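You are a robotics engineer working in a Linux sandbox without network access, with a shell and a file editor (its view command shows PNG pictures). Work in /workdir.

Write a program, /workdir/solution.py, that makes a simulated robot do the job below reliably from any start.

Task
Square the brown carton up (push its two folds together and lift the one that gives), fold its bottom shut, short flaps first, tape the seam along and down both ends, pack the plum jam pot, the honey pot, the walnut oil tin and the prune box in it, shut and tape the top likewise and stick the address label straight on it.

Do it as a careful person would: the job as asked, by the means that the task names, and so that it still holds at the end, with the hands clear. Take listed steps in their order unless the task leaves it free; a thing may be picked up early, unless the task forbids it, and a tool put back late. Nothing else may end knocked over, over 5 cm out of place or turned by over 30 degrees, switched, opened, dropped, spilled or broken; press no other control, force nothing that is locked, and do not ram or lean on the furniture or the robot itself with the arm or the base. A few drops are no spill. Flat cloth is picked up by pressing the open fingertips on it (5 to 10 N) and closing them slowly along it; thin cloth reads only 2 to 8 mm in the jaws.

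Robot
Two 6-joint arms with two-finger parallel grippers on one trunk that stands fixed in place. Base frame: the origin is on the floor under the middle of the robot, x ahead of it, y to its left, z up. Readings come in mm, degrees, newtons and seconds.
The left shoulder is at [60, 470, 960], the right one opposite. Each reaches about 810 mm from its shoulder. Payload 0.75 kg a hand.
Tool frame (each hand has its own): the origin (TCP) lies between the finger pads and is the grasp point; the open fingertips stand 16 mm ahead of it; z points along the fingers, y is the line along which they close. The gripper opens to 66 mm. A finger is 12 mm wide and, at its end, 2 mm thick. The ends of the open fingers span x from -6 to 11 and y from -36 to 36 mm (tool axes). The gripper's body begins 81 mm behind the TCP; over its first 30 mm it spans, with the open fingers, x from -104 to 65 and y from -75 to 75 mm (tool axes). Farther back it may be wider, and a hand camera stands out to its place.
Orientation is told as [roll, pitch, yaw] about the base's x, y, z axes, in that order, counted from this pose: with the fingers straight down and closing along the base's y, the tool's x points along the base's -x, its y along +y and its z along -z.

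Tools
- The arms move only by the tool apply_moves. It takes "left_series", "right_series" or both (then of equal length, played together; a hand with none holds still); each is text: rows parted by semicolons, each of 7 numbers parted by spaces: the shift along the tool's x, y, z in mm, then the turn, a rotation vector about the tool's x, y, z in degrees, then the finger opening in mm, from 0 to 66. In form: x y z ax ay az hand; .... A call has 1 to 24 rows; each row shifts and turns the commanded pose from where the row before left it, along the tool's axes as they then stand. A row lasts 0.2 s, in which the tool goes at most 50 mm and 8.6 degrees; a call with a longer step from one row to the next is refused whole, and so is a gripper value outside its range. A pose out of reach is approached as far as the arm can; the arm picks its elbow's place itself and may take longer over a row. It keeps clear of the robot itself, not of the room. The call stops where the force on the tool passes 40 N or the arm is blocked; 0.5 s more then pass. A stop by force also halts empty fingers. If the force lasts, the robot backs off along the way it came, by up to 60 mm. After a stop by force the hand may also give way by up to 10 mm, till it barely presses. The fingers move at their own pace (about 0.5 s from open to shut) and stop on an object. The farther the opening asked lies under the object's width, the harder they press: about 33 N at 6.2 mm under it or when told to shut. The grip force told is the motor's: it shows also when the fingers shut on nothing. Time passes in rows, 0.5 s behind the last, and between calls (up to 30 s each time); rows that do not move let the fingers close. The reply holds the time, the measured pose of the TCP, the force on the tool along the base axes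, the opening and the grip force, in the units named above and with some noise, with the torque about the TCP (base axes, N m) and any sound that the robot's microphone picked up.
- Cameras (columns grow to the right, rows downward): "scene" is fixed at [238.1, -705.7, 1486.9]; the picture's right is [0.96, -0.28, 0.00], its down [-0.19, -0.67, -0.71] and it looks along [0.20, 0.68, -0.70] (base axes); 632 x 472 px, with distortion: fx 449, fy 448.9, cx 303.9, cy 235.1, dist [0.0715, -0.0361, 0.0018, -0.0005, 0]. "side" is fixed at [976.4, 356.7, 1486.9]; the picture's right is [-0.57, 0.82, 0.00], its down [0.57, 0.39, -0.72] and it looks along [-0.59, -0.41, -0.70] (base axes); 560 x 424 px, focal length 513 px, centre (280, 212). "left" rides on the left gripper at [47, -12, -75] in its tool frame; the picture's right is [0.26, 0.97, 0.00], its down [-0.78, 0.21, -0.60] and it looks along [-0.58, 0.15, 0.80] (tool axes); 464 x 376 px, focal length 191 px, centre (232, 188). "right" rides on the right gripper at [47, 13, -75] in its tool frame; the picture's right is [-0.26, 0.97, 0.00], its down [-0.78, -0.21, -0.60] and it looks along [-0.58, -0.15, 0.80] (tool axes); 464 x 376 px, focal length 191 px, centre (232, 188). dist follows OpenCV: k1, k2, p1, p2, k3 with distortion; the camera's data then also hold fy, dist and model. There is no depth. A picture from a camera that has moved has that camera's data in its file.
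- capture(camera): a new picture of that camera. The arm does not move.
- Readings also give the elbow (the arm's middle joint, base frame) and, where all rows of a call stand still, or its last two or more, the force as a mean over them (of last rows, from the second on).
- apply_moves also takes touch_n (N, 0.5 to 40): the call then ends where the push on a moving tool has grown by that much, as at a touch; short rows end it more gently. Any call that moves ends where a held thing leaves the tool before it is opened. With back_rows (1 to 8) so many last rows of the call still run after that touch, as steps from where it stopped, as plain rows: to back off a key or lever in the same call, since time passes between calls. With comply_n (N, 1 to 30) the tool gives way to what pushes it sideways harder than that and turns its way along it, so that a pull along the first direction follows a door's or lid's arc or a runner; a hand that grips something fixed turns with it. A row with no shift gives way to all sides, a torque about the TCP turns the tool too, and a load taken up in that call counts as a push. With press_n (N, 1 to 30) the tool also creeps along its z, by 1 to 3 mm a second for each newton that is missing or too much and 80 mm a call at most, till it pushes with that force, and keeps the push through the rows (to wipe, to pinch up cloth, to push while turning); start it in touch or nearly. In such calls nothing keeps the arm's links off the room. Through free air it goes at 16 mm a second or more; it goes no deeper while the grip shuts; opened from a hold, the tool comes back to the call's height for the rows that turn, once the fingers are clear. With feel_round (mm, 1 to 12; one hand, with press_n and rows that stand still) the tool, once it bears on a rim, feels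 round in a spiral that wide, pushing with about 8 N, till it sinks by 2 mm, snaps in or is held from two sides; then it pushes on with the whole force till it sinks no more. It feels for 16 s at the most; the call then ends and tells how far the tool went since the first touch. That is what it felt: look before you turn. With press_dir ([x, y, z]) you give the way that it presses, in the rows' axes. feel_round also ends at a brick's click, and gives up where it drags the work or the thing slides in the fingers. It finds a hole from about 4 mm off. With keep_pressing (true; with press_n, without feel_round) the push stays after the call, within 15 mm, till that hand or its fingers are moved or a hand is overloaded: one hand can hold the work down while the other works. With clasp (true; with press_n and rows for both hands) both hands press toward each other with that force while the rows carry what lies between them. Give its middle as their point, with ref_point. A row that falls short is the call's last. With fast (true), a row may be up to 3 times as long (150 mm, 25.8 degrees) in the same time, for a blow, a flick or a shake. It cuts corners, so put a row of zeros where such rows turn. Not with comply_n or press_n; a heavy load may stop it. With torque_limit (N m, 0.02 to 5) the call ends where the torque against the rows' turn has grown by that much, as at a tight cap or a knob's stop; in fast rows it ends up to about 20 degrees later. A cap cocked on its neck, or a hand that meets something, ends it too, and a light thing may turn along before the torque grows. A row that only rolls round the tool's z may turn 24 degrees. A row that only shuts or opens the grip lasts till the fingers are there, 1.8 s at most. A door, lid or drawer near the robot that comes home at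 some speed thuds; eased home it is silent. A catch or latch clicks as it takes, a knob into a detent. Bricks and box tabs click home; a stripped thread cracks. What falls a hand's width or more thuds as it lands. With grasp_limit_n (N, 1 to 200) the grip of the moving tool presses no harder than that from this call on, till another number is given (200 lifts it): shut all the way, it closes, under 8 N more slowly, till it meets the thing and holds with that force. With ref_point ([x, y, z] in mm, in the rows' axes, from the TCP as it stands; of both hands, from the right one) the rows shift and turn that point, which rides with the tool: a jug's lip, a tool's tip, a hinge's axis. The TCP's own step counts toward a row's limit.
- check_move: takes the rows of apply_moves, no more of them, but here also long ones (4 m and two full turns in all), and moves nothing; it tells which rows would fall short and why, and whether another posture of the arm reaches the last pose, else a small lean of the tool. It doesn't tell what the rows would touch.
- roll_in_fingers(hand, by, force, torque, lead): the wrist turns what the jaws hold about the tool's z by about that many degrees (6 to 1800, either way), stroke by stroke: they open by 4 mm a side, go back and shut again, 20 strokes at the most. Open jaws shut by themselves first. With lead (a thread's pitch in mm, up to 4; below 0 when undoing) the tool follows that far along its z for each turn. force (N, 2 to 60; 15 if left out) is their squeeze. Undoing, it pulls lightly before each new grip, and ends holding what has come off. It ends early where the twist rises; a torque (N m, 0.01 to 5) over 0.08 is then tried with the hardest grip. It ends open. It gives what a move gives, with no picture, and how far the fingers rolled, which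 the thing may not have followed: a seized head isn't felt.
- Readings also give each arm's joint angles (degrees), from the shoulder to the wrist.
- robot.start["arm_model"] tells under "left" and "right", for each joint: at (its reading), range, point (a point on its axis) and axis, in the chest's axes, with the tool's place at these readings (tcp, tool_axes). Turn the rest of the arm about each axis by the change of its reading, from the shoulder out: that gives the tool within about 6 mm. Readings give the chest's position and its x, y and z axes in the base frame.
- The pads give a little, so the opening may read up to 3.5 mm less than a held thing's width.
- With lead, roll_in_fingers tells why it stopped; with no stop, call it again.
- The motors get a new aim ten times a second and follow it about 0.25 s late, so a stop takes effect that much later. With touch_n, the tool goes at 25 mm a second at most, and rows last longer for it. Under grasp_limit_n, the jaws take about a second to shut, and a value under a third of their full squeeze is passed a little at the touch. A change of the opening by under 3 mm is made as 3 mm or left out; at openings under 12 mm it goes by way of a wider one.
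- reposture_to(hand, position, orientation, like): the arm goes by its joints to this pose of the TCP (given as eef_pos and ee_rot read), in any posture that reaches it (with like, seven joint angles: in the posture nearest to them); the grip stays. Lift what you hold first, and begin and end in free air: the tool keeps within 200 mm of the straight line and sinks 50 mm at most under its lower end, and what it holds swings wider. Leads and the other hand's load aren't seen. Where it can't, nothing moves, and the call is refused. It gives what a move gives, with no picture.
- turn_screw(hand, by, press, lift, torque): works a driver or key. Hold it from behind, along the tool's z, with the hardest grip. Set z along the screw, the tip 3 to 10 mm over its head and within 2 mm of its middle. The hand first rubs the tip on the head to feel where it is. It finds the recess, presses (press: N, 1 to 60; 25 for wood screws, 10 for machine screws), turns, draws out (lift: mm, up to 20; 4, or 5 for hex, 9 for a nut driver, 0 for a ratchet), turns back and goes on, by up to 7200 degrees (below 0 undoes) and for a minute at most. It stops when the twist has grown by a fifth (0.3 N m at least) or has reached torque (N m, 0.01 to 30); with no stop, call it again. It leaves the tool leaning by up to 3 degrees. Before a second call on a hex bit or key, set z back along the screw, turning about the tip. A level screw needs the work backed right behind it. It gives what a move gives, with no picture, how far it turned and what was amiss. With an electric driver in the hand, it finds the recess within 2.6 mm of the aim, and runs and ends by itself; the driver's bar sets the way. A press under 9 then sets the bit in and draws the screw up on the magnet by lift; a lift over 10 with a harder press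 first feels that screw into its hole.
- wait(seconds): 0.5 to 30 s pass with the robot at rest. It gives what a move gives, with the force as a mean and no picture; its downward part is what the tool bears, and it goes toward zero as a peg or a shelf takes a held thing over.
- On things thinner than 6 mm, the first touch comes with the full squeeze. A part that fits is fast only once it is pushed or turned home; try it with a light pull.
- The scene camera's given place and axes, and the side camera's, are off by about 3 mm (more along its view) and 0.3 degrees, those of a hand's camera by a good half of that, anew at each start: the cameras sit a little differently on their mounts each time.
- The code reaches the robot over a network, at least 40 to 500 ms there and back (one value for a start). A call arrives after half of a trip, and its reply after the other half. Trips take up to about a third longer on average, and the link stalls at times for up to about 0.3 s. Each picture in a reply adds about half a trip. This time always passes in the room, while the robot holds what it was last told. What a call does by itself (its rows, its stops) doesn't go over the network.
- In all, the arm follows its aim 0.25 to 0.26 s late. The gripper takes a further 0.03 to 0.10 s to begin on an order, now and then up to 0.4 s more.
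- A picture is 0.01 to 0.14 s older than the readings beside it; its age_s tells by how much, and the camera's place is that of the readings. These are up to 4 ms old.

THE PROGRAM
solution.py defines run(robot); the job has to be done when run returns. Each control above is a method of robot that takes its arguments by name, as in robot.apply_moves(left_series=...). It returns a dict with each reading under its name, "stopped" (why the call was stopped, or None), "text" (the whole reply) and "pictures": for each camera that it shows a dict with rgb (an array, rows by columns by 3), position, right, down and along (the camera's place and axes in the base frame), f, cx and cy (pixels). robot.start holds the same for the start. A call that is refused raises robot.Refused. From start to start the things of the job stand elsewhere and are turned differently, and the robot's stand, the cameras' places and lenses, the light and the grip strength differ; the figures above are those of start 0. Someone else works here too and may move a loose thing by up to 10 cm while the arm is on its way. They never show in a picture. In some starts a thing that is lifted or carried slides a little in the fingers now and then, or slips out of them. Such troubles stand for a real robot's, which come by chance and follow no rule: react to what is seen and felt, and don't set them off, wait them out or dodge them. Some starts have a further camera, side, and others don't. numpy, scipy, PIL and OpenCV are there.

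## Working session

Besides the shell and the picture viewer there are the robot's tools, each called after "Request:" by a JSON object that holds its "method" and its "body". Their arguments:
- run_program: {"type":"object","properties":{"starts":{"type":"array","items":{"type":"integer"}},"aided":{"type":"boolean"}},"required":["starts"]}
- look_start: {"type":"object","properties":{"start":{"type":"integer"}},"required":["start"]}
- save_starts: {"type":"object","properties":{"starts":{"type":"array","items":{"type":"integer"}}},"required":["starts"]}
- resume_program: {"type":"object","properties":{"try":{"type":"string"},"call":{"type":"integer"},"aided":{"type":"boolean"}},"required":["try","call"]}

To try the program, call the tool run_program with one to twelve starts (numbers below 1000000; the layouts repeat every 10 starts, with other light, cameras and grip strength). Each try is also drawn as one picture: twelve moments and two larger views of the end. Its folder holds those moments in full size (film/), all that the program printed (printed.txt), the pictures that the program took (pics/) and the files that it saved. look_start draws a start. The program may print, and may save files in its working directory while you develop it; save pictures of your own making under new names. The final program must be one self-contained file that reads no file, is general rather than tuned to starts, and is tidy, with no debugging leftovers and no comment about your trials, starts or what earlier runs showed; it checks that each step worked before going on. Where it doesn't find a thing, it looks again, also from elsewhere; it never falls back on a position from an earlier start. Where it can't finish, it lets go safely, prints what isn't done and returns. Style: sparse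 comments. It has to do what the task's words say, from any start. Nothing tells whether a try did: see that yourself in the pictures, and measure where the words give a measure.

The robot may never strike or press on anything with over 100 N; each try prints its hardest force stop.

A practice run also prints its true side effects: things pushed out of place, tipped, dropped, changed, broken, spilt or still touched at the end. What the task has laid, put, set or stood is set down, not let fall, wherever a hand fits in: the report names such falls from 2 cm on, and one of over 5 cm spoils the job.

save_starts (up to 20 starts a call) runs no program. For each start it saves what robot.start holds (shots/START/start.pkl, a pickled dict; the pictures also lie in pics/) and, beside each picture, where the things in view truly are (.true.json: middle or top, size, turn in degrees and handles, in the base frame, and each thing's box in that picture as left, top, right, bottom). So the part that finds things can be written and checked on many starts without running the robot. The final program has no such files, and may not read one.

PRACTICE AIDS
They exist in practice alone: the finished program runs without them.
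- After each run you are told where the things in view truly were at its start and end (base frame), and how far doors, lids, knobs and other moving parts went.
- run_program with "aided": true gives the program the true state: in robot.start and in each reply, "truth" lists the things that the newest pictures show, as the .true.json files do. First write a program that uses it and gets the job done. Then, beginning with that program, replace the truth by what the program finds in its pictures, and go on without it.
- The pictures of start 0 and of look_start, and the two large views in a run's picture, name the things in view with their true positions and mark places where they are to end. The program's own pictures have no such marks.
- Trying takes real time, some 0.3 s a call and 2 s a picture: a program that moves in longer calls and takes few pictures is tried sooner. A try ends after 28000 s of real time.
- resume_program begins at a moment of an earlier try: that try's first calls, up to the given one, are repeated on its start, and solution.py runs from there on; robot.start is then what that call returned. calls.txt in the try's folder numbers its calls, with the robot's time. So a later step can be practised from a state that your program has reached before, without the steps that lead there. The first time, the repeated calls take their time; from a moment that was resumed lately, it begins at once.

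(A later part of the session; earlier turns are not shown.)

```bash
cd /workdir && cat dev/job.py; cat dev/load.py
```

```text
# Watch: the real Job, logging (against the truth if aided) into dev.txt. DryJob: no pictures, for dev/dry.py
import traceback,contextlib
def fc(c): return (c.pose.p,c.pose.R,c.shear,dict(c.folds),c.taped)
def uc(t): return Carton(Pose(t[0],t[1]),*t[2:])
def where(k=2):
    f=sys._getframe(k); o=[]
    while f and len(o)<2:
        if '/src/' in f.f_code.co_filename and f.f_code.co_name not in('look','expect','spot','come_to','look_again','<lambda>','<listcomp>'): o.append(f'{f.f_code.co_name}:{f.f_lineno}')
        f=f.f_back
    return o[0] if o else '?'
TRUE_NAME={'label':'address label','tape gun':'red tape gun'}
def true_place(T,name,guess):
    if name=='tape gun': return true_gun(T,guess)
    t=T[TRUE_NAME.get(name,name)]; return Pose(vec(*t['centre'])-(GOODS[name][2]/2*Z if name in GOODS else 0),rot_z(guess.yaw+wrap(t['yaw']+90-guess.yaw,180)))
def cerr(c,t):
    d=t.pose.inv@c.pose.p; tilt=norm(to_rotvec(c.pose.R@t.pose.R.T)[:2]); yaw=to_rotvec(c.pose.R@t.pose.R.T)[2]
    f={f"{s[0]}{'t' if e>0 else 'b'}":round(v-t.folds[s,e]) for (s,e),v in c.folds.items() if abs(v-t.folds[s,e])>4}
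    worst=max(norm(c.points()-t.points()))
    return worst,f"err{(c.pose.p-t.pose.p).round(1).tolist()} yaw{yaw:.1f} tilt{tilt:.0f} sh{c.shear-t.shear:.1f} {f or ''} worst{worst:.0f}"
def read_truth(run):
    o={}; f=open(f'/workdir/runs/{run}/truth.pkl','rb')
    while True:
        try: n,t=pickle.load(f); o[n]=t
        except EOFError: return o
class Watch(DevMixin,Job):
    hybrid=False; gauge=Pose(); _recent=(); _seen={}; _match=None; known={}; _fits=0; _qs=()
    def call(s,control,**k):
        r=super().call(control,**k)
        if r.get('truth'): pickle.dump((s.n,s.truth),open('truth.pkl','ab'))
        if control=='capture' and r.get('truth'):
            s._seen={**s._seen,**s.truth}
            for n,t in s.truth.items():
                o=s.known.get(n)
                if o and n in [*GOODS,'red tape gun','address label'] and norm(vec(*t['centre'])-o['centre'])>6 and s.left.grip>0 and s.right.grip>0: print('   MOVED',s.n,n,o['centre'],t['centre'],t['tilt'])
            s.known={**s.known,**s.truth}
        return r
    def view(s,camera,**k):
        v=super().view(camera,**k); s.keep(v); s._recent=[*s._recent[-30:],s.n]; return v
    def true(s,guess):
        if not any(n[:2] in('c','c ') for n in s._seen): return None
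        t=true_carton(s._seen,guess.but(s.gauge.inv@guess.pose)); return t.but(s.gauge@t.pose)
    def accept(s,m,*a): s._match=m; s._qs=[*s._qs,m.quality]; return super().accept(m,*a)
    def watched(s,tag,g,f):
        before=s.carton; s._seen={}; n0=s.n; s._qs=[]; t0=time.process_time(); err=None
        try: ok=f()
        except Failure as e: err=e; ok=False
        t=s.true(g); m=s._match; w,e=cerr(s.carton,t) if t else (0,'')
        print(f"{tag}{s.n} {where(3)} {'' if ok is not False else 'UNSEEN '}q{'/'.join(f'{q:.2f}' for q in s._qs)} n{m.support:.0f} {e} {'BAD' if w>9 else ''}\n      {desc(t or s.carton)}")
        pickle.dump(dict(views=[n for n in s._recent if n>n0][-4:],before=fc(before),guess=fc(g),fit=fc(s.carton),true=t and fc(t),where=where(3)),open(f'look{s.n:04d}.pkl','wb'))
        if err: raise err
        return ok
    def look(s,guess=None): return s.watched('L',guess or s.carton,lambda:Job.look(s,guess))
    def look_again(s,*g): return s.watched('AGAIN',g[0],lambda:Job.look_again(s,*g))
    def review(s,*flaps):
        b=s.carton; super().review(*flaps)
        for f in flaps:
            if b.folds[f]!=s.carton.folds[f]: print(f'REVISED{s.n} {where()} {f} {b.folds[f]:.0f}->{s.carton.folds[f]:.0f}')
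    def perr(s,name):
        if TRUE_NAME.get(name,name) not in s.known: return ''
        P=s.places[name]; t=s.gauge@true_place(s.known,name,s.gauge.inv@P); return f"err{(P.p-t.p).round(1).tolist()} yaw{0 if 'pot' in name else wrap(P.yaw-t.yaw):.1f}"
    def spot(s,name,views,*a,**k):
        p=super().spot(name,views,*a,**k); print(f'S{s.n} {where()} {name}',(f'{p.p} {p.yaw:.0f} '+s.perr(name)) if p else 'UNSEEN'); return p
    def align(s,camera):
        m=super().align(camera); print('align',camera,m.values,f'q{m.quality:.2f} n{m.support:.0f}',camera in s.fixed); return m
    def survey(s):
        t0=time.process_time(); super().survey()
        pickle.dump([(a.offsets,a.base.p,a.base.R,a.mount.p,a.mount.R) for a in s.arms],open('arms.pkl','wb'))
        if s.known:
            ns=[n for n in s.places if n!='tape gun']; A=np.array([true_place(s.known,n,s.places[n]).p for n in ns]); B=np.array([s.places[n].p for n in ns])
            mk=lambda x:Pose(vec(*x[:2],0)).turned(x[2]*Z,vec(470,0,0)); x=least_squares(lambda x:(mk(x)@A-B)[:,:2].ravel(),np.zeros(3),loss='soft_l1').x; s.gauge=mk(x); print('gauge',x,f'cpu{time.process_time()-t0:.0f}')
            s._seen=s.known; t=s.true(s.carton); print('   carton',cerr(s.carton,t)[1],desc(t))
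        for n in s.places: print('  ',n,s.places[n].p,round(s.places[n].yaw),s.perr(n))
    def check_hold(s):
        L=s.left; s._seen={}
        try: return super().check_hold()
        finally:
            o=f"H{s.n} {where()} {s.hold.p} g{to_rotvec(s.hold.R@rot_z(180))[1]:.1f} w{L.width} roller{s.top.inv@(L.pose@s.hold.inv.p)}"
            if 'red tape gun' in s._seen:
                g=s.gauge@true_gun(s._seen,s.gauge.inv@L.pose@s.hold.inv); h=g.inv@L.pose; o+=f" TRUE {h.p} {to_rotvec(h.R@rot_z(180))} roller{s.top.inv@g.p}"
            print(o)
    def set_grip(s,arm,width,**k):
        r=super().set_grip(arm,width,**k)
        if width==0: print(f'   grip{s.n} {where()} {arm.name[0]} w{arm.width}')
        return r
    def is_taped(s):
        r=super().is_taped(); faces=[Pose((a,0,2)) for a in (-80,0,80)]+[Pose((113.5*g,0,-18),rot_y(90*g)) for g in (1,-1)]
        print(f'TAPED{s.n}',r,[[round(float(x),2) for x in tape_shown(s.pictures,s.top@f)] for f in faces]); return r
    def bear(s,*a,**k):
        r=super().bear(*a,**k); print(f'   bear{s.n} {where()} {norm(s.left.pose@TIP-s.right.pose@TIP):.0f}' + ('' if r else ' LOST')); return r
    def bring_label(s):
        r=super().bring_label(); print(f'LABEL{s.n}',r and (r.p,round(r.yaw,1))); return r
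def _logged(name,sub=False):
    def f(s,*a,**k):
        if sub and name!='centre' or name=='centre' and not s.is_at(STATIONS[s.end],16,7): s.mark('- '+name)
        r=getattr(Job,name)(s,*a,**k)
        if r is not None and not r: print(f'FALSE{s.n} {name} {[x for x in a if isinstance(x,(str,int))]}')
        return r
    setattr(Watch,name,f)
for _n in 'catch_flap raise_flap spread fold_short_flaps fold_first_flap fold_second_flap hold_seam lower_in'.split(): _logged(_n)
for _n in 'open_sleeve make_square centre fold_long_flaps take_gun run_tape return_gun roll_over pack press_seam'.split(): _logged(_n,True)
class DryJob(DevMixin,Job):
    def survey(s):
        T={}; layout=int(sys.argv[1])%10; s.fixed={}; s.places={}
        for f in _g.glob(f'/workdir/shots/{layout}/pics/*.true.json')+_g.glob(f'/workdir/shots/1{layout}/pics/*.true.json'):
            for t in json.load(open(f))['things']: T[t['name']]=t
        set_cal(s.arms,pickle.load(open('/workdir/dev/cal3.pkl','rb')))
        for a,q in zip(s.arms,SURVEY[[0,2]]): s.swing(a,q); a.camera=cam_aim(a,0*Z,Z,Y).inv
        c=T['brown carton']; s.assume(lying(*c['centre'][:2],c['yaw']+90))
        x,y,w={0:(724,195,5),5:(710,190,5),6:(703,182,0),7:(708,193,0),8:(708,175,-3),9:(690,187,4)}.get(layout,(692,186,0))
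        s.note('tape gun',Pose.placing(vec(103,60.5,0),vec(x-5,y-12,769),rot_z(w)@np.column_stack([Y,X,-Z])))
        for n in [*GOODS,'label']: s.note(n,true_place(T,n,Pose()))
    def view(s,*a,**k): return None
    def mark(s,tag=''): pass
def dry_stubs(G):
    class M:
        def __init__(s,views,shape,spread,*a,**k): s.values=s.doubt=np.zeros(len(spread)); s.quality=1; s.score=9; s.support=99
        def fit(s,starts=None): return s
    G['Match']=M; G['tape_shown']=lambda *a:[1]; G['Thing'].tint=lambda *a:1
def main(robot,first=0,last=99,resume=None,hybrid=False,steps=None,cls=None):
    dry=type(robot).__name__=='Fake'; cls=(cls if cls and issubclass(cls,DryJob) else DryJob) if dry else cls or Watch; t0=time.time(); out='all done'
    if dry: dry_stubs(globals())
    with contextlib.redirect_stdout(sys.stdout if dry else open('dev.txt','w',buffering=1)):
        b=cls.resume(robot,*resume) if resume and not dry else cls(robot)
        for k,(name,step) in enumerate(steps(b) if steps and not dry else b.steps()):
            if not (first<=k<=last or dry): continue
            try: step()
            except Exception as e:
                if dry: raise
                out=f'FAILED {name} at {b.n}: {e!r}'; print(out,''.join(traceback.format_tb(e.__traceback__)[-6:]))
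                try: b.views(*b.arms)
                except Exception: pass
                break
            b.mark(f'{k} {name} real{time.time()-t0:.0f} cpu{time.process_time():.0f}')
        b.clear_hands()
    print(out); return b
import glob as _g
for _f in sorted(_g.glob('/workdir/src/*.py')): exec(compile(open(_f).read(),_f,'exec'))
import pickle,os,json,time,sys
np.set_printoptions(precision=1,suppress=True,linewidth=200)
def fake_body(n):
    class R: start=pickle.load(open(f'/workdir/shots/{n}/start.pkl','rb'))
    return Body(R)
def set_cal(arms,values):
    for arm,own in zip(arms,values.reshape(2,18)):
        arm.offsets, arm.mount = own[:6], Pose.small(own[12:]); arm.base = Pose(arm.shoulder) @ Pose.small(own[6:12]) @ Pose(-arm.shoulder); arm.pose=arm.pose_at(arm.q)
def ortho(v,z,x0,x1,y0,y1,s,grid=50):
    xs=np.arange(x1,x0,-1/s); ys=np.arange(y1,y0,-1/s)
    P=np.stack([*np.meshgrid(xs,ys,indexing='ij'),np.full((len(xs),len(ys)),z)],-1); uv=v.project(P).astype(np.float32)
    im=cv2.remap(v.rgb[:,:,::-1].copy(),uv[...,0],uv[...,1],cv2.INTER_CUBIC)
    if grid:
        for x in range(int(np.ceil(x0/grid)*grid),int(x1),grid):
            cv2.line(im,(0,int((x1-x)*s)),(im.shape[1],int((x1-x)*s)),(255,255,0),1); cv2.putText(im,str(x),(2,int((x1-x)*s)-2),0,0.4,(255,255,255))
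        for y in range(int(np.ceil(y0/grid)*grid),int(y1),grid):
            cv2.line(im,(int((y1-y)*s),0),(int((y1-y)*s),im.shape[0]),(255,255,0),1); cv2.putText(im,str(y),(int((y1-y)*s)+2,12),0,0.4,(255,255,255))
    return im
def tile(ims,cols,path='/workdir/tmp/a.png',scale=1):
    h=max(i.shape[0] for i in ims); w=max(i.shape[1] for i in ims)
    ims=[cv2.copyMakeBorder(i,0,h-i.shape[0],0,w-i.shape[1],0) for i in ims]; ims+=[np.zeros_like(ims[0])]*(-len(ims)%cols)
    im=np.vstack([np.hstack(ims[i:i+cols]) for i in range(0,len(ims),cols)])
    cv2.imwrite(path,cv2.resize(im,None,fx=scale,fy=scale,interpolation=cv2.INTER_AREA if scale<1 else cv2.INTER_CUBIC))
def load_view(path):
    d=pickle.load(open(path,'rb')); v=View.__new__(View); v.__dict__.update(d); v.pose=Pose(*d['pose']); v.arm=d['arm']; v.name=v.arm or ('scene' if v.rgb.shape[1]>600 else 'side')
    if 'free' in d: v.image=np.dstack([cv2.GaussianBlur(v.rgb,(0,0),0.6),cv2.imdecode(d['free'],0)])
    return v
class DevMixin:
    """call counting, marks, truth, saved views"""
    n=0; truth={}
    def call(s,control,**k):
        r=super().call(control,**k); s.n+=1; s.last=r; s.last_control=control
        if r.get('truth'): s.truth={t['name'].replace('brown carton','c'):t for t in r['truth']}
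        if control!='capture':
            pickle.dump((s.n,r['t'],bool(r.get('stopped')),[(a.q,a.aim_q,a.force,np.array(r.get(a.name+'_torque',[0,0,0])),a.width) for a in s.arms]),open('log.pkl','ab'))
            extra=[l for l in r['text'].split('\n') if l.strip() and not l.startswith(('t:','left_','right_','chest')) and 'joints allow' not in l and 'stops so far' not in l]
            if extra or r.get('stopped'): print('  >>',s.n,str(r.get('stopped'))[:70],[e[:110] for e in extra if not e.startswith('stopped')])
        return r
    def mark(s,tag=''):
        if s.last_control=='capture': s.call('wait',seconds=0.5)
        def flat(o):
            if isinstance(o,Pose): return ('#P',o.p,o.R)
            if isinstance(o,Arm): return ('#A',o.name)
            if isinstance(o,dict): return {flat(k):flat(v) for k,v in o.items()}
            if isinstance(o,list): return [flat(v) for v in o]
            if type(o).__name__ in globals() and hasattr(o,'__dict__') and not isinstance(o,type): return ('#O',type(o).__name__,flat(o.__dict__))
            if isinstance(o,tuple): return ('#T',tuple(flat(v) for v in o))
            return o
        st=flat({k:v for k,v in s.__dict__.items() if k not in('robot','last','arms','left','right','pictures') and k[0]!='_'}); arms=[flat(a.__dict__) for a in s.arms]
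        pickle.dump((st,arms),open(f'state_{s.n}.pkl','wb')); print('MARK',tag,s.n)
    @classmethod
    def resume(cls,robot,run,n):
        s=cls.__new__(cls); st,arms=pickle.load(open(f'/workdir/runs/{run}/state_{n}.pkl','rb'))
        s.arms=[Arm.__new__(Arm),Arm.__new__(Arm)]; s.left,s.right=s.arms
        def un(o):
            if isinstance(o,tuple):
                if o[0]=='#P': return Pose(o[1],o[2])
                if o[0]=='#A': return s.arms[o[1]=='right']
                if o[0]=='#T': return tuple(un(v) for v in o[1])
                if o[0]=='#O': x=globals()[o[1]].__new__(globals()[o[1]]); x.__dict__.update(un(o[2])); return x
            if isinstance(o,dict): return {un(k):un(v) for k,v in o.items()}
            if isinstance(o,list): return [un(v) for v in o]
            return o
        for a,d in zip(s.arms,arms): a.__dict__.update(un(d))
        s.__dict__.update(un(st)); s.robot=robot
        for a in s.arms:
            if not hasattr(a,'sent'): a.sent=a.aim_nominal; a.push=np.zeros(3); a.push_at=TIP
            if not hasattr(a,'lag'): a.lag=np.zeros(3)
            if not hasattr(a,'slip'): a.slip=np.zeros(6)
            if not hasattr(a,'load'): a.load=np.zeros((0,3))
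        if not hasattr(s,'things'): s.things={'goods':[(Pose((450,310,770)),vec(130,100,32))],'gun':[(Pose((677,211,769)),vec(63,154,29))],'feeder':[(Pose((445,-340,778)),vec(80,60,38))]}
        if robot is not None: s.last=robot.start
        return s
    def pic(s,cam,tag=None):
        name=cam if isinstance(cam,str) else cam.name
        return s.view(name)
    def keep(s,v,tag=None):
        pickle.dump(dict(free=cv2.imencode('.png',v.image[...,3])[1],q=getattr(v,'q',None),on_tool=v.arm and (v.on_tool.p,v.on_tool.R),qs=[a.q for a in s.arms],rgb=v.rgb,lens=v.lens,dist=v.dist,pose=(v.pose.p,v.pose.R),arm=v.arm and v.arm.name,truth=s.truth,tools=[(a.pose.p,a.pose.R,a.width) for a in s.arms]),open(f'v{s.n:04d}{"_"+tag if tag else ""}.pkl','wb'))
    def show(s,tag='',*names):
        o=[''.join(w[0] for w in n.split()[1:])+f"={t['now']:.0f}" for n,t in s.truth.items() if 'now' in t]
        c=s.truth.get('c'); print(tag,s.n,(c['centre'],c['yaw'],c['tilt']) if c else '',' '.join(o),*[(t['centre'],t['yaw'],t['tilt']) for n,t in s.truth.items() if any(k in n for k in names)])
    def snap(s,tag='',guess=None,cams=('scene',)):
        t={}
        for c in cams: s.pic(c); t.update(s.truth)
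        s.truth=t
        if type(s.robot).__name__=='Fake': s.c=guess or s.c; s.things['carton']=s.c.boxes(); return s.c
        s.c=true_carton(t,guess or s.c); s.things['carton']=s.c.boxes(); print(tag,s.n,desc(s.c)); return s.c
    def st(s,a,tag=''): print(' ',tag,a.name[0],a.pose.p,'e',a.pose.p-a.aim.p,'de',to_rotvec(a.pose.R@a.aim.R.T),'f',a.force,'w',a.width,'q',a.q.round().astype(int))
    def goto(s,a,pose,flip=False):
        q=[q for q in a.solutions(pose) if (q[4]<0)==flip]
        if not q: raise Failure(f'no posture {pose.p}')
        s.swing(a,q[0])
class Dev(DevMixin,Traveller):
    @classmethod
    def fresh(cls,robot,n):
        s=cls(robot); set_cal(s.arms,pickle.load(open(f'/workdir/dev/cal{n}.pkl','rb')))
        dx,dy,dw={3:(2,-6,-0.6),14:(5.5,0.5,0.3)}[n]; g=(Pose((473+dx,-40+dy,0),rot_z(dw))@Pose((-473,40,0))).inv
        for a in s.arms: a.base=g@a.base; a.pose=a.pose_at(a.q)
        return s
def tip(p,R): return Pose.placing(TIP,np.asarray(p,float),R)
def cam_aim(a,pos,target,down):
    cam=Pose(vec(47,-12,-75),axes(vec(-.58,.15,.8),x=vec(.26,.97,0))) if a.name=='left' else Pose(vec(47,13,-75),axes(vec(-.58,-.15,.8),x=vec(-.26,.97,0)))
    return Pose(pos,axes(np.asarray(target,float)-pos,y=np.asarray(down,float)))@cam.inv
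def gunpose(p,az,beta):
    t=heading(az); return Pose(p,np.column_stack([cosd(beta)*t+sind(beta)*Z,-sind(beta)*t+cosd(beta)*Z,np.cross(t,Z)]))
def look_pose(a,pos,target,down=Z,off=18):
    P=cam_aim(a,pos,target,down); right=unit(np.cross(down,np.asarray(target,float)-pos))
    return P.turned(-off*right,np.asarray(pos,float))
def rate(a,poses):
    o=[]
    for q in a.solutions(poses[0]):
        p=a.track(dense(poses),q)
        if p is not None: o.append((round(min(a.margin(x) for x in p)),round(min(abs(x[4]) for x in p)),bool(q[4]<0),p))
    return o
def gap(a,qa,ga,c,qc,gc):
    from scipy.spatial.distance import cdist
    (A,ra),(B,rb)=a.shell(qa,ga),c.shell(qc,gc); return (cdist(A,B)-ra[:,None]-rb).min()
def read_log(run):
    o=[]; f=open(_g.glob(f'/workdir/runs/{run}*/log.pkl')[0],'rb')
    while True:
        try: o.append(pickle.load(f))
        except EOFError: return o
def jac(a,q):
    P=a.nominal(q); J=[]
    for e in np.eye(6):
        Q=a.nominal(q+0.01*e); J.append(np.r_[(Q.p-P.p)/1000/np.radians(0.01),to_rotvec(Q.R@P.R.T)/0.01])
    return np.array(J).T
def true_carton(truth,guess):
    """fit the model to the listed parts"""
    obs=[]; folds=dict(guess.folds); sh=guess.shear
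    for n,t in truth.items():
        w=n.split()
        if w[0]!='c' or len(w)==2: continue
        if len(w)==1: obs.append((lambda c:c.wall('front').p,t['centre']))
        elif w[2]=='wall': obs.append((lambda c,s=w[1]:c.wall(s).p,t['centre'])); sh=t['now'] if w[1]!='back' else 180-t['now']
        else:
            e=TOP if w[2]=='top' else BOTTOM; folds[w[1],e]=t['now']
            obs.append((lambda c,s=w[1],e=e:c.hinge(s,e).p,t['pivot'])); obs.append((lambda c,s=w[1],e=e:c.flap(s,e)@vec(0,0,38),t['centre']))
    mk=lambda x:Carton(guess.pose@Pose.small(x),sh,folds)
    r=least_squares(lambda x:np.concatenate([f(mk(x))-p for f,p in obs]+[1e-3*x]),np.zeros(6))
    if np.abs(r.fun).max()>2.5: print('  truth fit',np.abs(r.fun).max().round(1))
    return mk(r.x)
def desc(c):
    P=c.pose; return f"p{P.p} az{P.yaw:.1f} up{P.R[:,2].round(2).tolist()} sh{c.shear:.0f} "+' '.join(f"{s[0]}{'t' if e>0 else 'b'}={v:.0f}" for (s,e),v in c.folds.items() if abs(v)>2)
def lying(x,y,yaw=0,shear=2): 
    c=Carton(Pose(R=axes(X,x=Y)),shear); return c.but(Pose((x,y,742),rot_z(yaw))@Pose(-c.wall('front').p)@c.pose)
def upright(x,y,az,shear=90,folds=None,end=BOTTOM,gap=0): return Carton(Pose((x,y,0),rot_z(az)@rot_x(180*(end==BOTTOM))),shear,folds).resting(gap)
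GUNPTS=np.vstack([block((-12,170),(0,30),(-29,29),step=25),block((174,294),(23,43),(-20,20),step=25)]+[vec(103,60,0)+50*heading(a)+Z*z for a in range(0,360,30) for z in (-25,25)])
def true_gun(t,guess):
    t=t['red tape gun']
    def f(x):
        G=guess@Pose.small(x); r=[G@vec(140,50.5,0)-t['centre'],(np.degrees(np.arccos(np.clip(-G.R[2,2],-1,1)))-t['tilt'])*np.ones(1),1e-2*x]
        if abs(G.R[2,0])<0.93: r.append(cosd(np.degrees(np.arcsin(G.R[2,0])))*wrap(G.yaw-180-t['yaw'])*np.ones(1))
        else: r.append(np.zeros(1))
        if 'handles' in t: r.append(G@vec(234,33.5,0)-t['handles'][0])
        return np.concatenate(r)
    return guess@Pose.small(least_squares(f,np.zeros(6)).x)

def load_survey(run):
    """body with calibration, live views, merged truth"""
    n=int(run.split('start')[1]); b=fake_body(n if n<20 else 0); vs=[]; T={}
    set_cal(b.arms,pickle.load(open(f'/workdir/runs/{run}/cal.pkl','rb')))
    for p in sorted(_g.glob(f'/workdir/runs/{run}/v*.pkl')):
        d=pickle.load(open(p,'rb')); v=View.__new__(View); v.rgb,v.lens,v.dist=d['rgb'],d['lens'],d['dist']; v.arm={'left':b.left,'right':b.right}.get(d['arm']); v.tag=p[:-4].split('_')[-1]; v.truth=d['truth']
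        v.name=d['arm'] or ('scene' if v.rgb.shape[1]>600 else 'side'); v.qs=d['qs']; v.widths=[t[2] for t in d['tools']]
        if v.arm: v.q=d['q']; v.on_tool=Pose(*d['on_tool'])
        else: v.told=Pose(*d['pose'])
        v.locate(); vs.append(v); T.update(d['truth'])
    return b,vs,T
def prep(b,v):
    for a,q,w in zip(b.arms,v.qs,v.widths): a.q=q; a.pose=a.pose_at(q); a.width=w
    v.blot_out([p for a in b.arms for p in a.bodies(a is v.arm)])
def overlay(v,edges,boxes=(),scale=1):
    im=cv2.resize(v.rgb[:,:,::-1].copy(),None,fx=scale,fy=scale,interpolation=cv2.INTER_CUBIC); ok=~hidden(edges[:,0],v.pose.p,boxes)&(v.sample(v.image,edges[None,:,0])[0,:,3]>0)
    for m,t,_ in edges[ok]:
        a,c=((v.project(np.array([m-0.6*t,m+0.6*t]))+0.5)*scale-0.5)*16
        if min(a.min(),c.min())>-5000: cv2.line(im,tuple(a.astype(int)),tuple(c.astype(int)),(255,255,0),1,cv2.LINE_AA,4)
    return im
exec(compile(open('/workdir/dev/job.py').read(),'/workdir/dev/job.py','exec'))
```

```bash
cd /workdir && grep -n -E "^(H|TAPED|MARK|FALSE|FAILED|  >>|   grip|S[0-9])" runs/086_start48/dev.txt | awk 'NR>20' | cut -c1-230; tail -30 runs/086_start48/dev.txt | cut -c1-220
```

```text
69:H364 tape_near_end:88 [189.8  32.9   3.6] g-50.7 w22.4 roller[-112.3    2.4    7.8] TRUE [186.8  33.5   5.6] [ -0.7 -51.6   3.6] roller[-121.4    2.5    8.4]
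70:  >> 368 None ['heard: rip']
71:H370 tape_near_end:91 [190.3  31.5   3.3] g-49.7 w21.8 roller[-75.    5.1  12. ] TRUE [187.4  32.8   5.2] [  1.6 -51.   -0.2] roller[-75.2   1.7  14.4]
72:  >> 372 None ['heard: rip']
73:  >> 373 None ['heard: rip']
74:  >> 374 None ['heard: rip']
75:  >> 375 None ['heard: rip']
76:  >> 376 None ['heard: rip']
77:  >> 377 None ['heard: rip']
78:   grip378 approach:99 r w0.0
81:H384 tape_far_end:98 [189.7  32.6   3.8] g-47.7 w21.8 roller[87.8  6.7 10.6] TRUE [186.8  32.5   5.1] [  1.6 -49.3   1.3] roller[83.   2.2 14.5]
82:  >> 389 None ['heard: rip']
83:  >> 393 None ['heard: rip']
84:  >> 394 None ['heard: rip']
85:  >> 396 None ['heard: rip']
86:H398 tape_far_end:104 [182.3  31.6   5.4] g-18.8 w24.8 roller[130.3  89.6 -14.3] TRUE [189.7  32.9   5.3] [  3.  -44.2 -11.8] roller[125.2   7.4 -56.7]
87:  >> 399 None ['heard: snap']
88:MARK - return_gun 400
89:H401 return_gun:115 [183.2  32.5   2.9] g-16.6 w24.8 roller[175.2   5.8  57.7] TRUE [189.1  32.5   4.7] [  2.9 -43.9 -11.3] roller[210.2 -81.7  45.6]
90:S411 return_gun:123 tape gun [638.8  76.4 769. ] 92 err[1.6, -2.0, 0.0] yaw0.1
93:TAPED422 True [[0.6, 0.74], [0.52, 0.72], [0.42, 0.63], [0.65], [0.79]]
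94:MARK 3 tape the bottom real1462 cpu42 423
95:MARK - roll_over 423
110:MARK 4 turn the carton over real1576 cpu43 453
119:MARK - pack 503
120:S507 close_in:131 plum jam pot [377.3 251.  740. ] 0 err[0.3, 0.4, 0.0] yaw0.0
121:   grip513 pack:55 l w51.2
127:MARK - pack 533
128:S537 close_in:131 honey pot [382.  348.1 740. ] 0 err[0.1, -0.5, 0.0] yaw0.0
129:   grip543 pack:55 l w50.6
135:MARK - pack 563
136:S567 close_in:131 walnut oil tin [472.1 250.3 740. ] 125 err[0.1, -0.4, 0.0] yaw-0.1
137:   grip573 pack:55 l w41.2
143:MARK - pack 594
144:S598 close_in:131 prune box [576.2 293.2 740. ] 106 err[0.2, -1.6, 0.0] yaw0.4
145:   grip604 pack:55 l w44.4
151:MARK 5 pack the goods real2072 cpu49 625
156:MARK - fold_long_flaps 651
157:   grip652 approach:99 r w0.0
158:   grip658 approach:99 l w0.0
169:MARK 6 shut the top real2487 cpu54 725
170:MARK - take_gun 725
171:S729 find:117 tape gun [639.1  77.  769. ] 92 err[1.9, -1.3, 0.0] yaw0.3
172:S734 close_in:131 tape gun [637.8  76.7 769. ] 91 err[0.6, -1.6, 0.0] yaw-0.2
173:   grip739 take_gun:53 l w22.4
174:MARK - run_tape 740
175:H745 tape_near_end:83 [184.3  33.6   2.7] g-52.5 w21.6 roller[-147.8  -36.5  -39.5] TRUE [181.7  32.4   2.8] [  6.7 -54.1  -3.1] roller[-150.2  -45.   -35.4]
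176:  >> 750 None ['heard: rip']
177:  >> 752 None ['heard: rip']
178:  >> 754 None ['heard: rip']
179:  >> 756 None ['heard: rip']
180:H757 tape_near_end:88 [186.   30.5   3.9] g-51.2 w21.8 roller[-114.7    0.5   10.2] TRUE [183.9  33.5   5.8] [ -2.8 -51.7   3.3] roller[-117.7    3.1   11.1]
181:  >> 762 None ['heard: rip']
182:H763 tape_near_end:91 [186.4  31.3   3.3] g-50.7 w21.8 roller[-72.2   1.9  12.3] TRUE [184.   32.4   5.4] [  0.5 -51.5   0.4] roller[-72.9   1.2  14.4]
183:  >> 765 None ['heard: rip']
184:  >> 766 None ['heard: rip']
185:  >> 767 None ['heard: rip']
186:  >> 768 None ['heard: rip']
187:  >> 769 None ['heard: rip']
188:   grip771 approach:99 r w0.0
191:H777 tape_far_end:98 [192.4  33.7  -3.3] g-42.7 w22.0 roller[85.7 20.6  5.2] TRUE [184.5  32.9   4.3] [  2.9 -50.2   2.7] roller[76.4  1.9 14.4]
192:  >> 781 None ['heard: rip']
193:  >> 782 None ['heard: rip']
194:  >> 787 None ['heard: snap']
195:  >> 788 None ['heard: rip']
196:H791 tape_far_end:104 [188.2  34.   -0.9] g-34.9 w23.2 roller[55.6 35.9 -3.4] TRUE [184.   34.1   4.7] [  3.2 -44.3   5.9] roller[48.2  8.9 13.9]
197:  >> 792 None ['heard: rip']
198:  >> 793 None ['heard: snap']
199:MARK - return_gun 793
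200:H794 return_gun:115 [184.9  32.    4.4] g-40.5 w22.4 roller[178.  -10.8  62.1] TRUE [183.3  33.1   4.3] [  1.  -40.3  -2.7] roller[185.6 -11.   57.8]
201:S803 return_gun:123 tape gun [636.5  81.4 769. ] 95 err[2.0, -3.0, 0.0] yaw0.2
206:TAPED820 False [[0.65, 0.72, 0.77, 0.63], [0.44, 0.69, 0.72], [0.67, 0.68], [0.02], [0.76]]
207:MARK - press_seam 821
210:MARK - take_gun 830
211:S833 find:117 tape gun [638.1  82.8 769. ] 96 err[3.7, -1.6, 0.0] yaw0.8
212:S836 close_in:131 tape gun [635.4  83.3 769. ] 95 err[1.0, -1.1, 0.0] yaw-0.4
213:   grip841 take_gun:53 l w22.4
214:MARK - run_tape 842
215:H846 tape_near_end:83 [182.8  33.6   1.9] g-54.2 w21.6 roller[-148.4  -40.1  -37.2] TRUE [180.4  33.3   3.1] [ -5.8 -52.8   3.2] roller[-150.   -30.8  -37.1]
216:MARK - return_gun 847
217:H848 return_gun:115 [183.8  33.5   2. ] g-53.2 w21.6 roller[-148.9  -38.4  -38.2] TRUE [180.9  32.6   1.4] [  3.8 -54.6  -1.7] roller[-150.9  -45.1  -34. ]
218:  >> 849 stopped in row 3 (left hand): the force on the tool passed its limit a []
219:  >> 851 stopped in row 3 (left hand): the force on the tool passed its limit a []
220:FAILED tape the top at 852: Failure('the left arm was stopped on its way')   File "/workdir/dev/job.py", line 126, in main
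L820 come_to_ends:52 q0.66 n96 err[-0.6, -0.7, 0.1] yaw0.2 tilt0 sh-0.4  worst2 
      p[399.4 -23.9 792.4] az48.7 up[-0.0, 0.0, 1.0] sh87 ft=90 fb=90 bt=90 bb=90 lt=90 lb=90 rt=90 rb=90
TAPED820 False [[0.65, 0.72, 0.77, 0.63], [0.44, 0.69, 0.72], [0.67, 0.68], [0.02], [0.76]]
MARK - press_seam 821
L825 press_seam:137 q0.63 n95 err[-0.9, -0.7, 0.1] yaw0.4 tilt0 sh-0.3  worst2 
      p[399.5 -23.9 792.4] az48.7 up[-0.0, 0.0, 1.0] sh87 ft=90 fb=90 bt=90 bb=90 lt=90 lb=90 rt=90 rb=90
MARK - take_gun 830
S833 find:117 tape gun [638.1  82.8 769. ] 96 err[3.7, -1.6, 0.0] yaw0.8
S836 close_in:131 tape gun [635.4  83.3 769. ] 95 err[1.0, -1.1, 0.0] yaw-0.4
   grip841 take_gun:53 l w22.4
MARK - run_tape 842
H846 tape_near_end:83 [182.8  33.6   1.9] g-54.2 w21.6 roller[-148.4  -40.1  -37.2] TRUE [180.4  33.3   3.1] [ -5.8 -52.8   3.2] roller[-150.   -30.8  -37.1]
MARK - return_gun 847
H848 return_gun:115 [183.8  33.5   2. ] g-53.2 w21.6 roller[-148.9  -38.4  -38.2] TRUE [180.9  32.6   1.4] [  3.8 -54.6  -1.7] roller[-150.9  -45.1  -34. ]
  >> 849 stopped in row 3 (left hand): the force on the tool passed its limit a []
  >> 851 stopped in row 3 (left hand): the force on the tool passed its limit a []
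FAILED tape the top at 852: Failure('the left arm was stopped on its way')   File "/workdir/dev/job.py", line 126, in main
    try: step()
         ~~~~^^
  File "/workdir/src/i_tape.py", line 152, in tape
    self.return_gun()
    ~~~~~~~~~~~~~~~^^
  File "/workdir/dev/job.py", line 95, in f
    r=getattr(Job,name)(s,*a,**k)
  File "/workdir/src/i_tape.py", line 119, in return_gun
    self.travel(left, [place + 120 * Z, place], wrist=1)
    ~~~~~~~~~~~^^^^^^^^^^^^^^^^^^^^^^^^^^^^^^^^^^^^^^^^^
  File "/workdir/src/e_travel.py", line 92, in travel
    raise Failure(f'the {arm.name} arm was stopped on its way')
```

```bash
cd /workdir; cat dev/fl.py dev/vs.py dev/lg.py
```

```text
# python dev/fl.py RUN_startN from to: per call tip, error to aim, force, q2, width of both arms
import sys
exec(open('/workdir/dev/load.py').read())
run,a,c=sys.argv[1],int(sys.argv[2]),int(sys.argv[3]); which=sys.argv[4] if len(sys.argv)>4 else 'lr'
f=sorted(_g.glob(f'/workdir/runs/{run}/state_*.pkl')); b=Watch.resume(None,run,int(f[0].split('_')[-1][:-4])) if f else Watch.resume(None,*sys.argv[5].split('/'))
I=lambda v:' '.join(f'{x:4.0f}' for x in v)
for n,t,st,arms in read_log(run+'/../'+run):
    if a<=n<=c: print(n,'S' if st else ' ',' | '.join(f"{I(A.pose_at(q)@TIP)} e{I(A.pose_at(q).p-A.pose_at(aq).p)} r{norm(to_rotvec(A.pose_at(q).R@A.pose_at(aq).R.T)):3.0f} f{I(F)} q{I(q[[1,2,4]])} w{w:4.1f}" for A,(q,aq,F,T,w) in zip(b.arms,arms) if A.name[0] in which))
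# python dev/vs.py scale cols RUN_startN/n[,n..][:cams] ... -> tmp/a.png ; shows the views of the look that ends at call n (or view n itself), o suffix = overlay fit
import sys
exec(open('/workdir/dev/load.py').read())
sc,cols=float(sys.argv[1]),int(sys.argv[2]); ims=[]
for a in sys.argv[3:]:
    a,_,cams=a.partition(':'); run,ns=a.split('/')
    for n in ns.split(','):
        ov=n.endswith('o'); n=int(n.rstrip('o')); f=f'/workdir/runs/{run}/look{n:04d}.pkl'; d=pickle.load(open(f,'rb')) if os.path.exists(f) else dict(views=[n])
        for k in d['views']:
            v=load_view(f'/workdir/runs/{run}/v{k:04d}.pkl')
            if cams and v.name not in cams: continue
            im=overlay(v,uc(d['fit']).edges(uc(d['guess'])),uc(d['fit']).boxes()) if ov else v.rgb[:,:,::-1].copy()
            if not v.arm:
                c=np.clip(v.project(vec(420,20,830)).astype(int),(170,138),np.array(im.shape[1::-1])-(170,138)); im=cv2.resize(im[c[1]-138:c[1]+138,c[0]-170:c[0]+170],(464,376),interpolation=cv2.INTER_CUBIC)
            cv2.putText(im,f"{run.replace('_start','/')} {k} {v.name}",(3,14),0,0.5,(255,255,0)); ims.append(im)
tile(ims,cols,scale=sc)
# python dev/lg.py RUN from to [starts..]: dev.txt between two MARK numbers (step indices), compact
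import sys,glob,re
run,a,b=sys.argv[1],int(sys.argv[2]),int(sys.argv[3])
for d in sorted(glob.glob(f'/workdir/runs/{run}_start*'),key=lambda d:int(d.split('start')[1])):
    if sys.argv[4:] and d.split('start')[1] not in sys.argv[4:]: continue
    k=None; o=[]; L=open(d+'/dev.txt').read().replace('\n      p',' | p').split('\n')
    k=next((int(l.split()[1]) for l in L if re.match(r'MARK \d',l)),a)
    for l in L:
        if re.match(r'MARK \d',l): k=int(l.split()[1])+1; continue
        if a<=k<=b and l.strip() and not re.search(r"\['heard: (rip,? ?)+'\]|^  File|^    |grip\d+ approach",l):
            l=re.sub(r' up\[-?0\.0\d?, -?0\.0\d?, -?1\.0\]| tilt0|\'|(?<=\d)\.(?=[ \]])',"",l); o.append(re.sub(' +',' ',l).replace('stopped in row','STOP').replace('the force on the tool passed its limit','force')[:200])
    if o: print('==',d.split('/')[-1]); print('\n'.join(o))
```

```bash
cd /workdir
python dev/vs.py 1 3 086_start48/364,384,398,745,777,791 && grep -l "^H[0-9]" runs/*/dev.txt | xargs grep -c "^H[0-9]"
```

```text
runs/079_start0/dev.txt:5
runs/079_start1/dev.txt:5
runs/079_start3/dev.txt:10
runs/079_start4/dev.txt:10
runs/079_start5/dev.txt:5
runs/079_start6/dev.txt:8
runs/079_start7/dev.txt:5
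runs/079_start9/dev.txt:10
runs/086_start48/dev.txt:14
```

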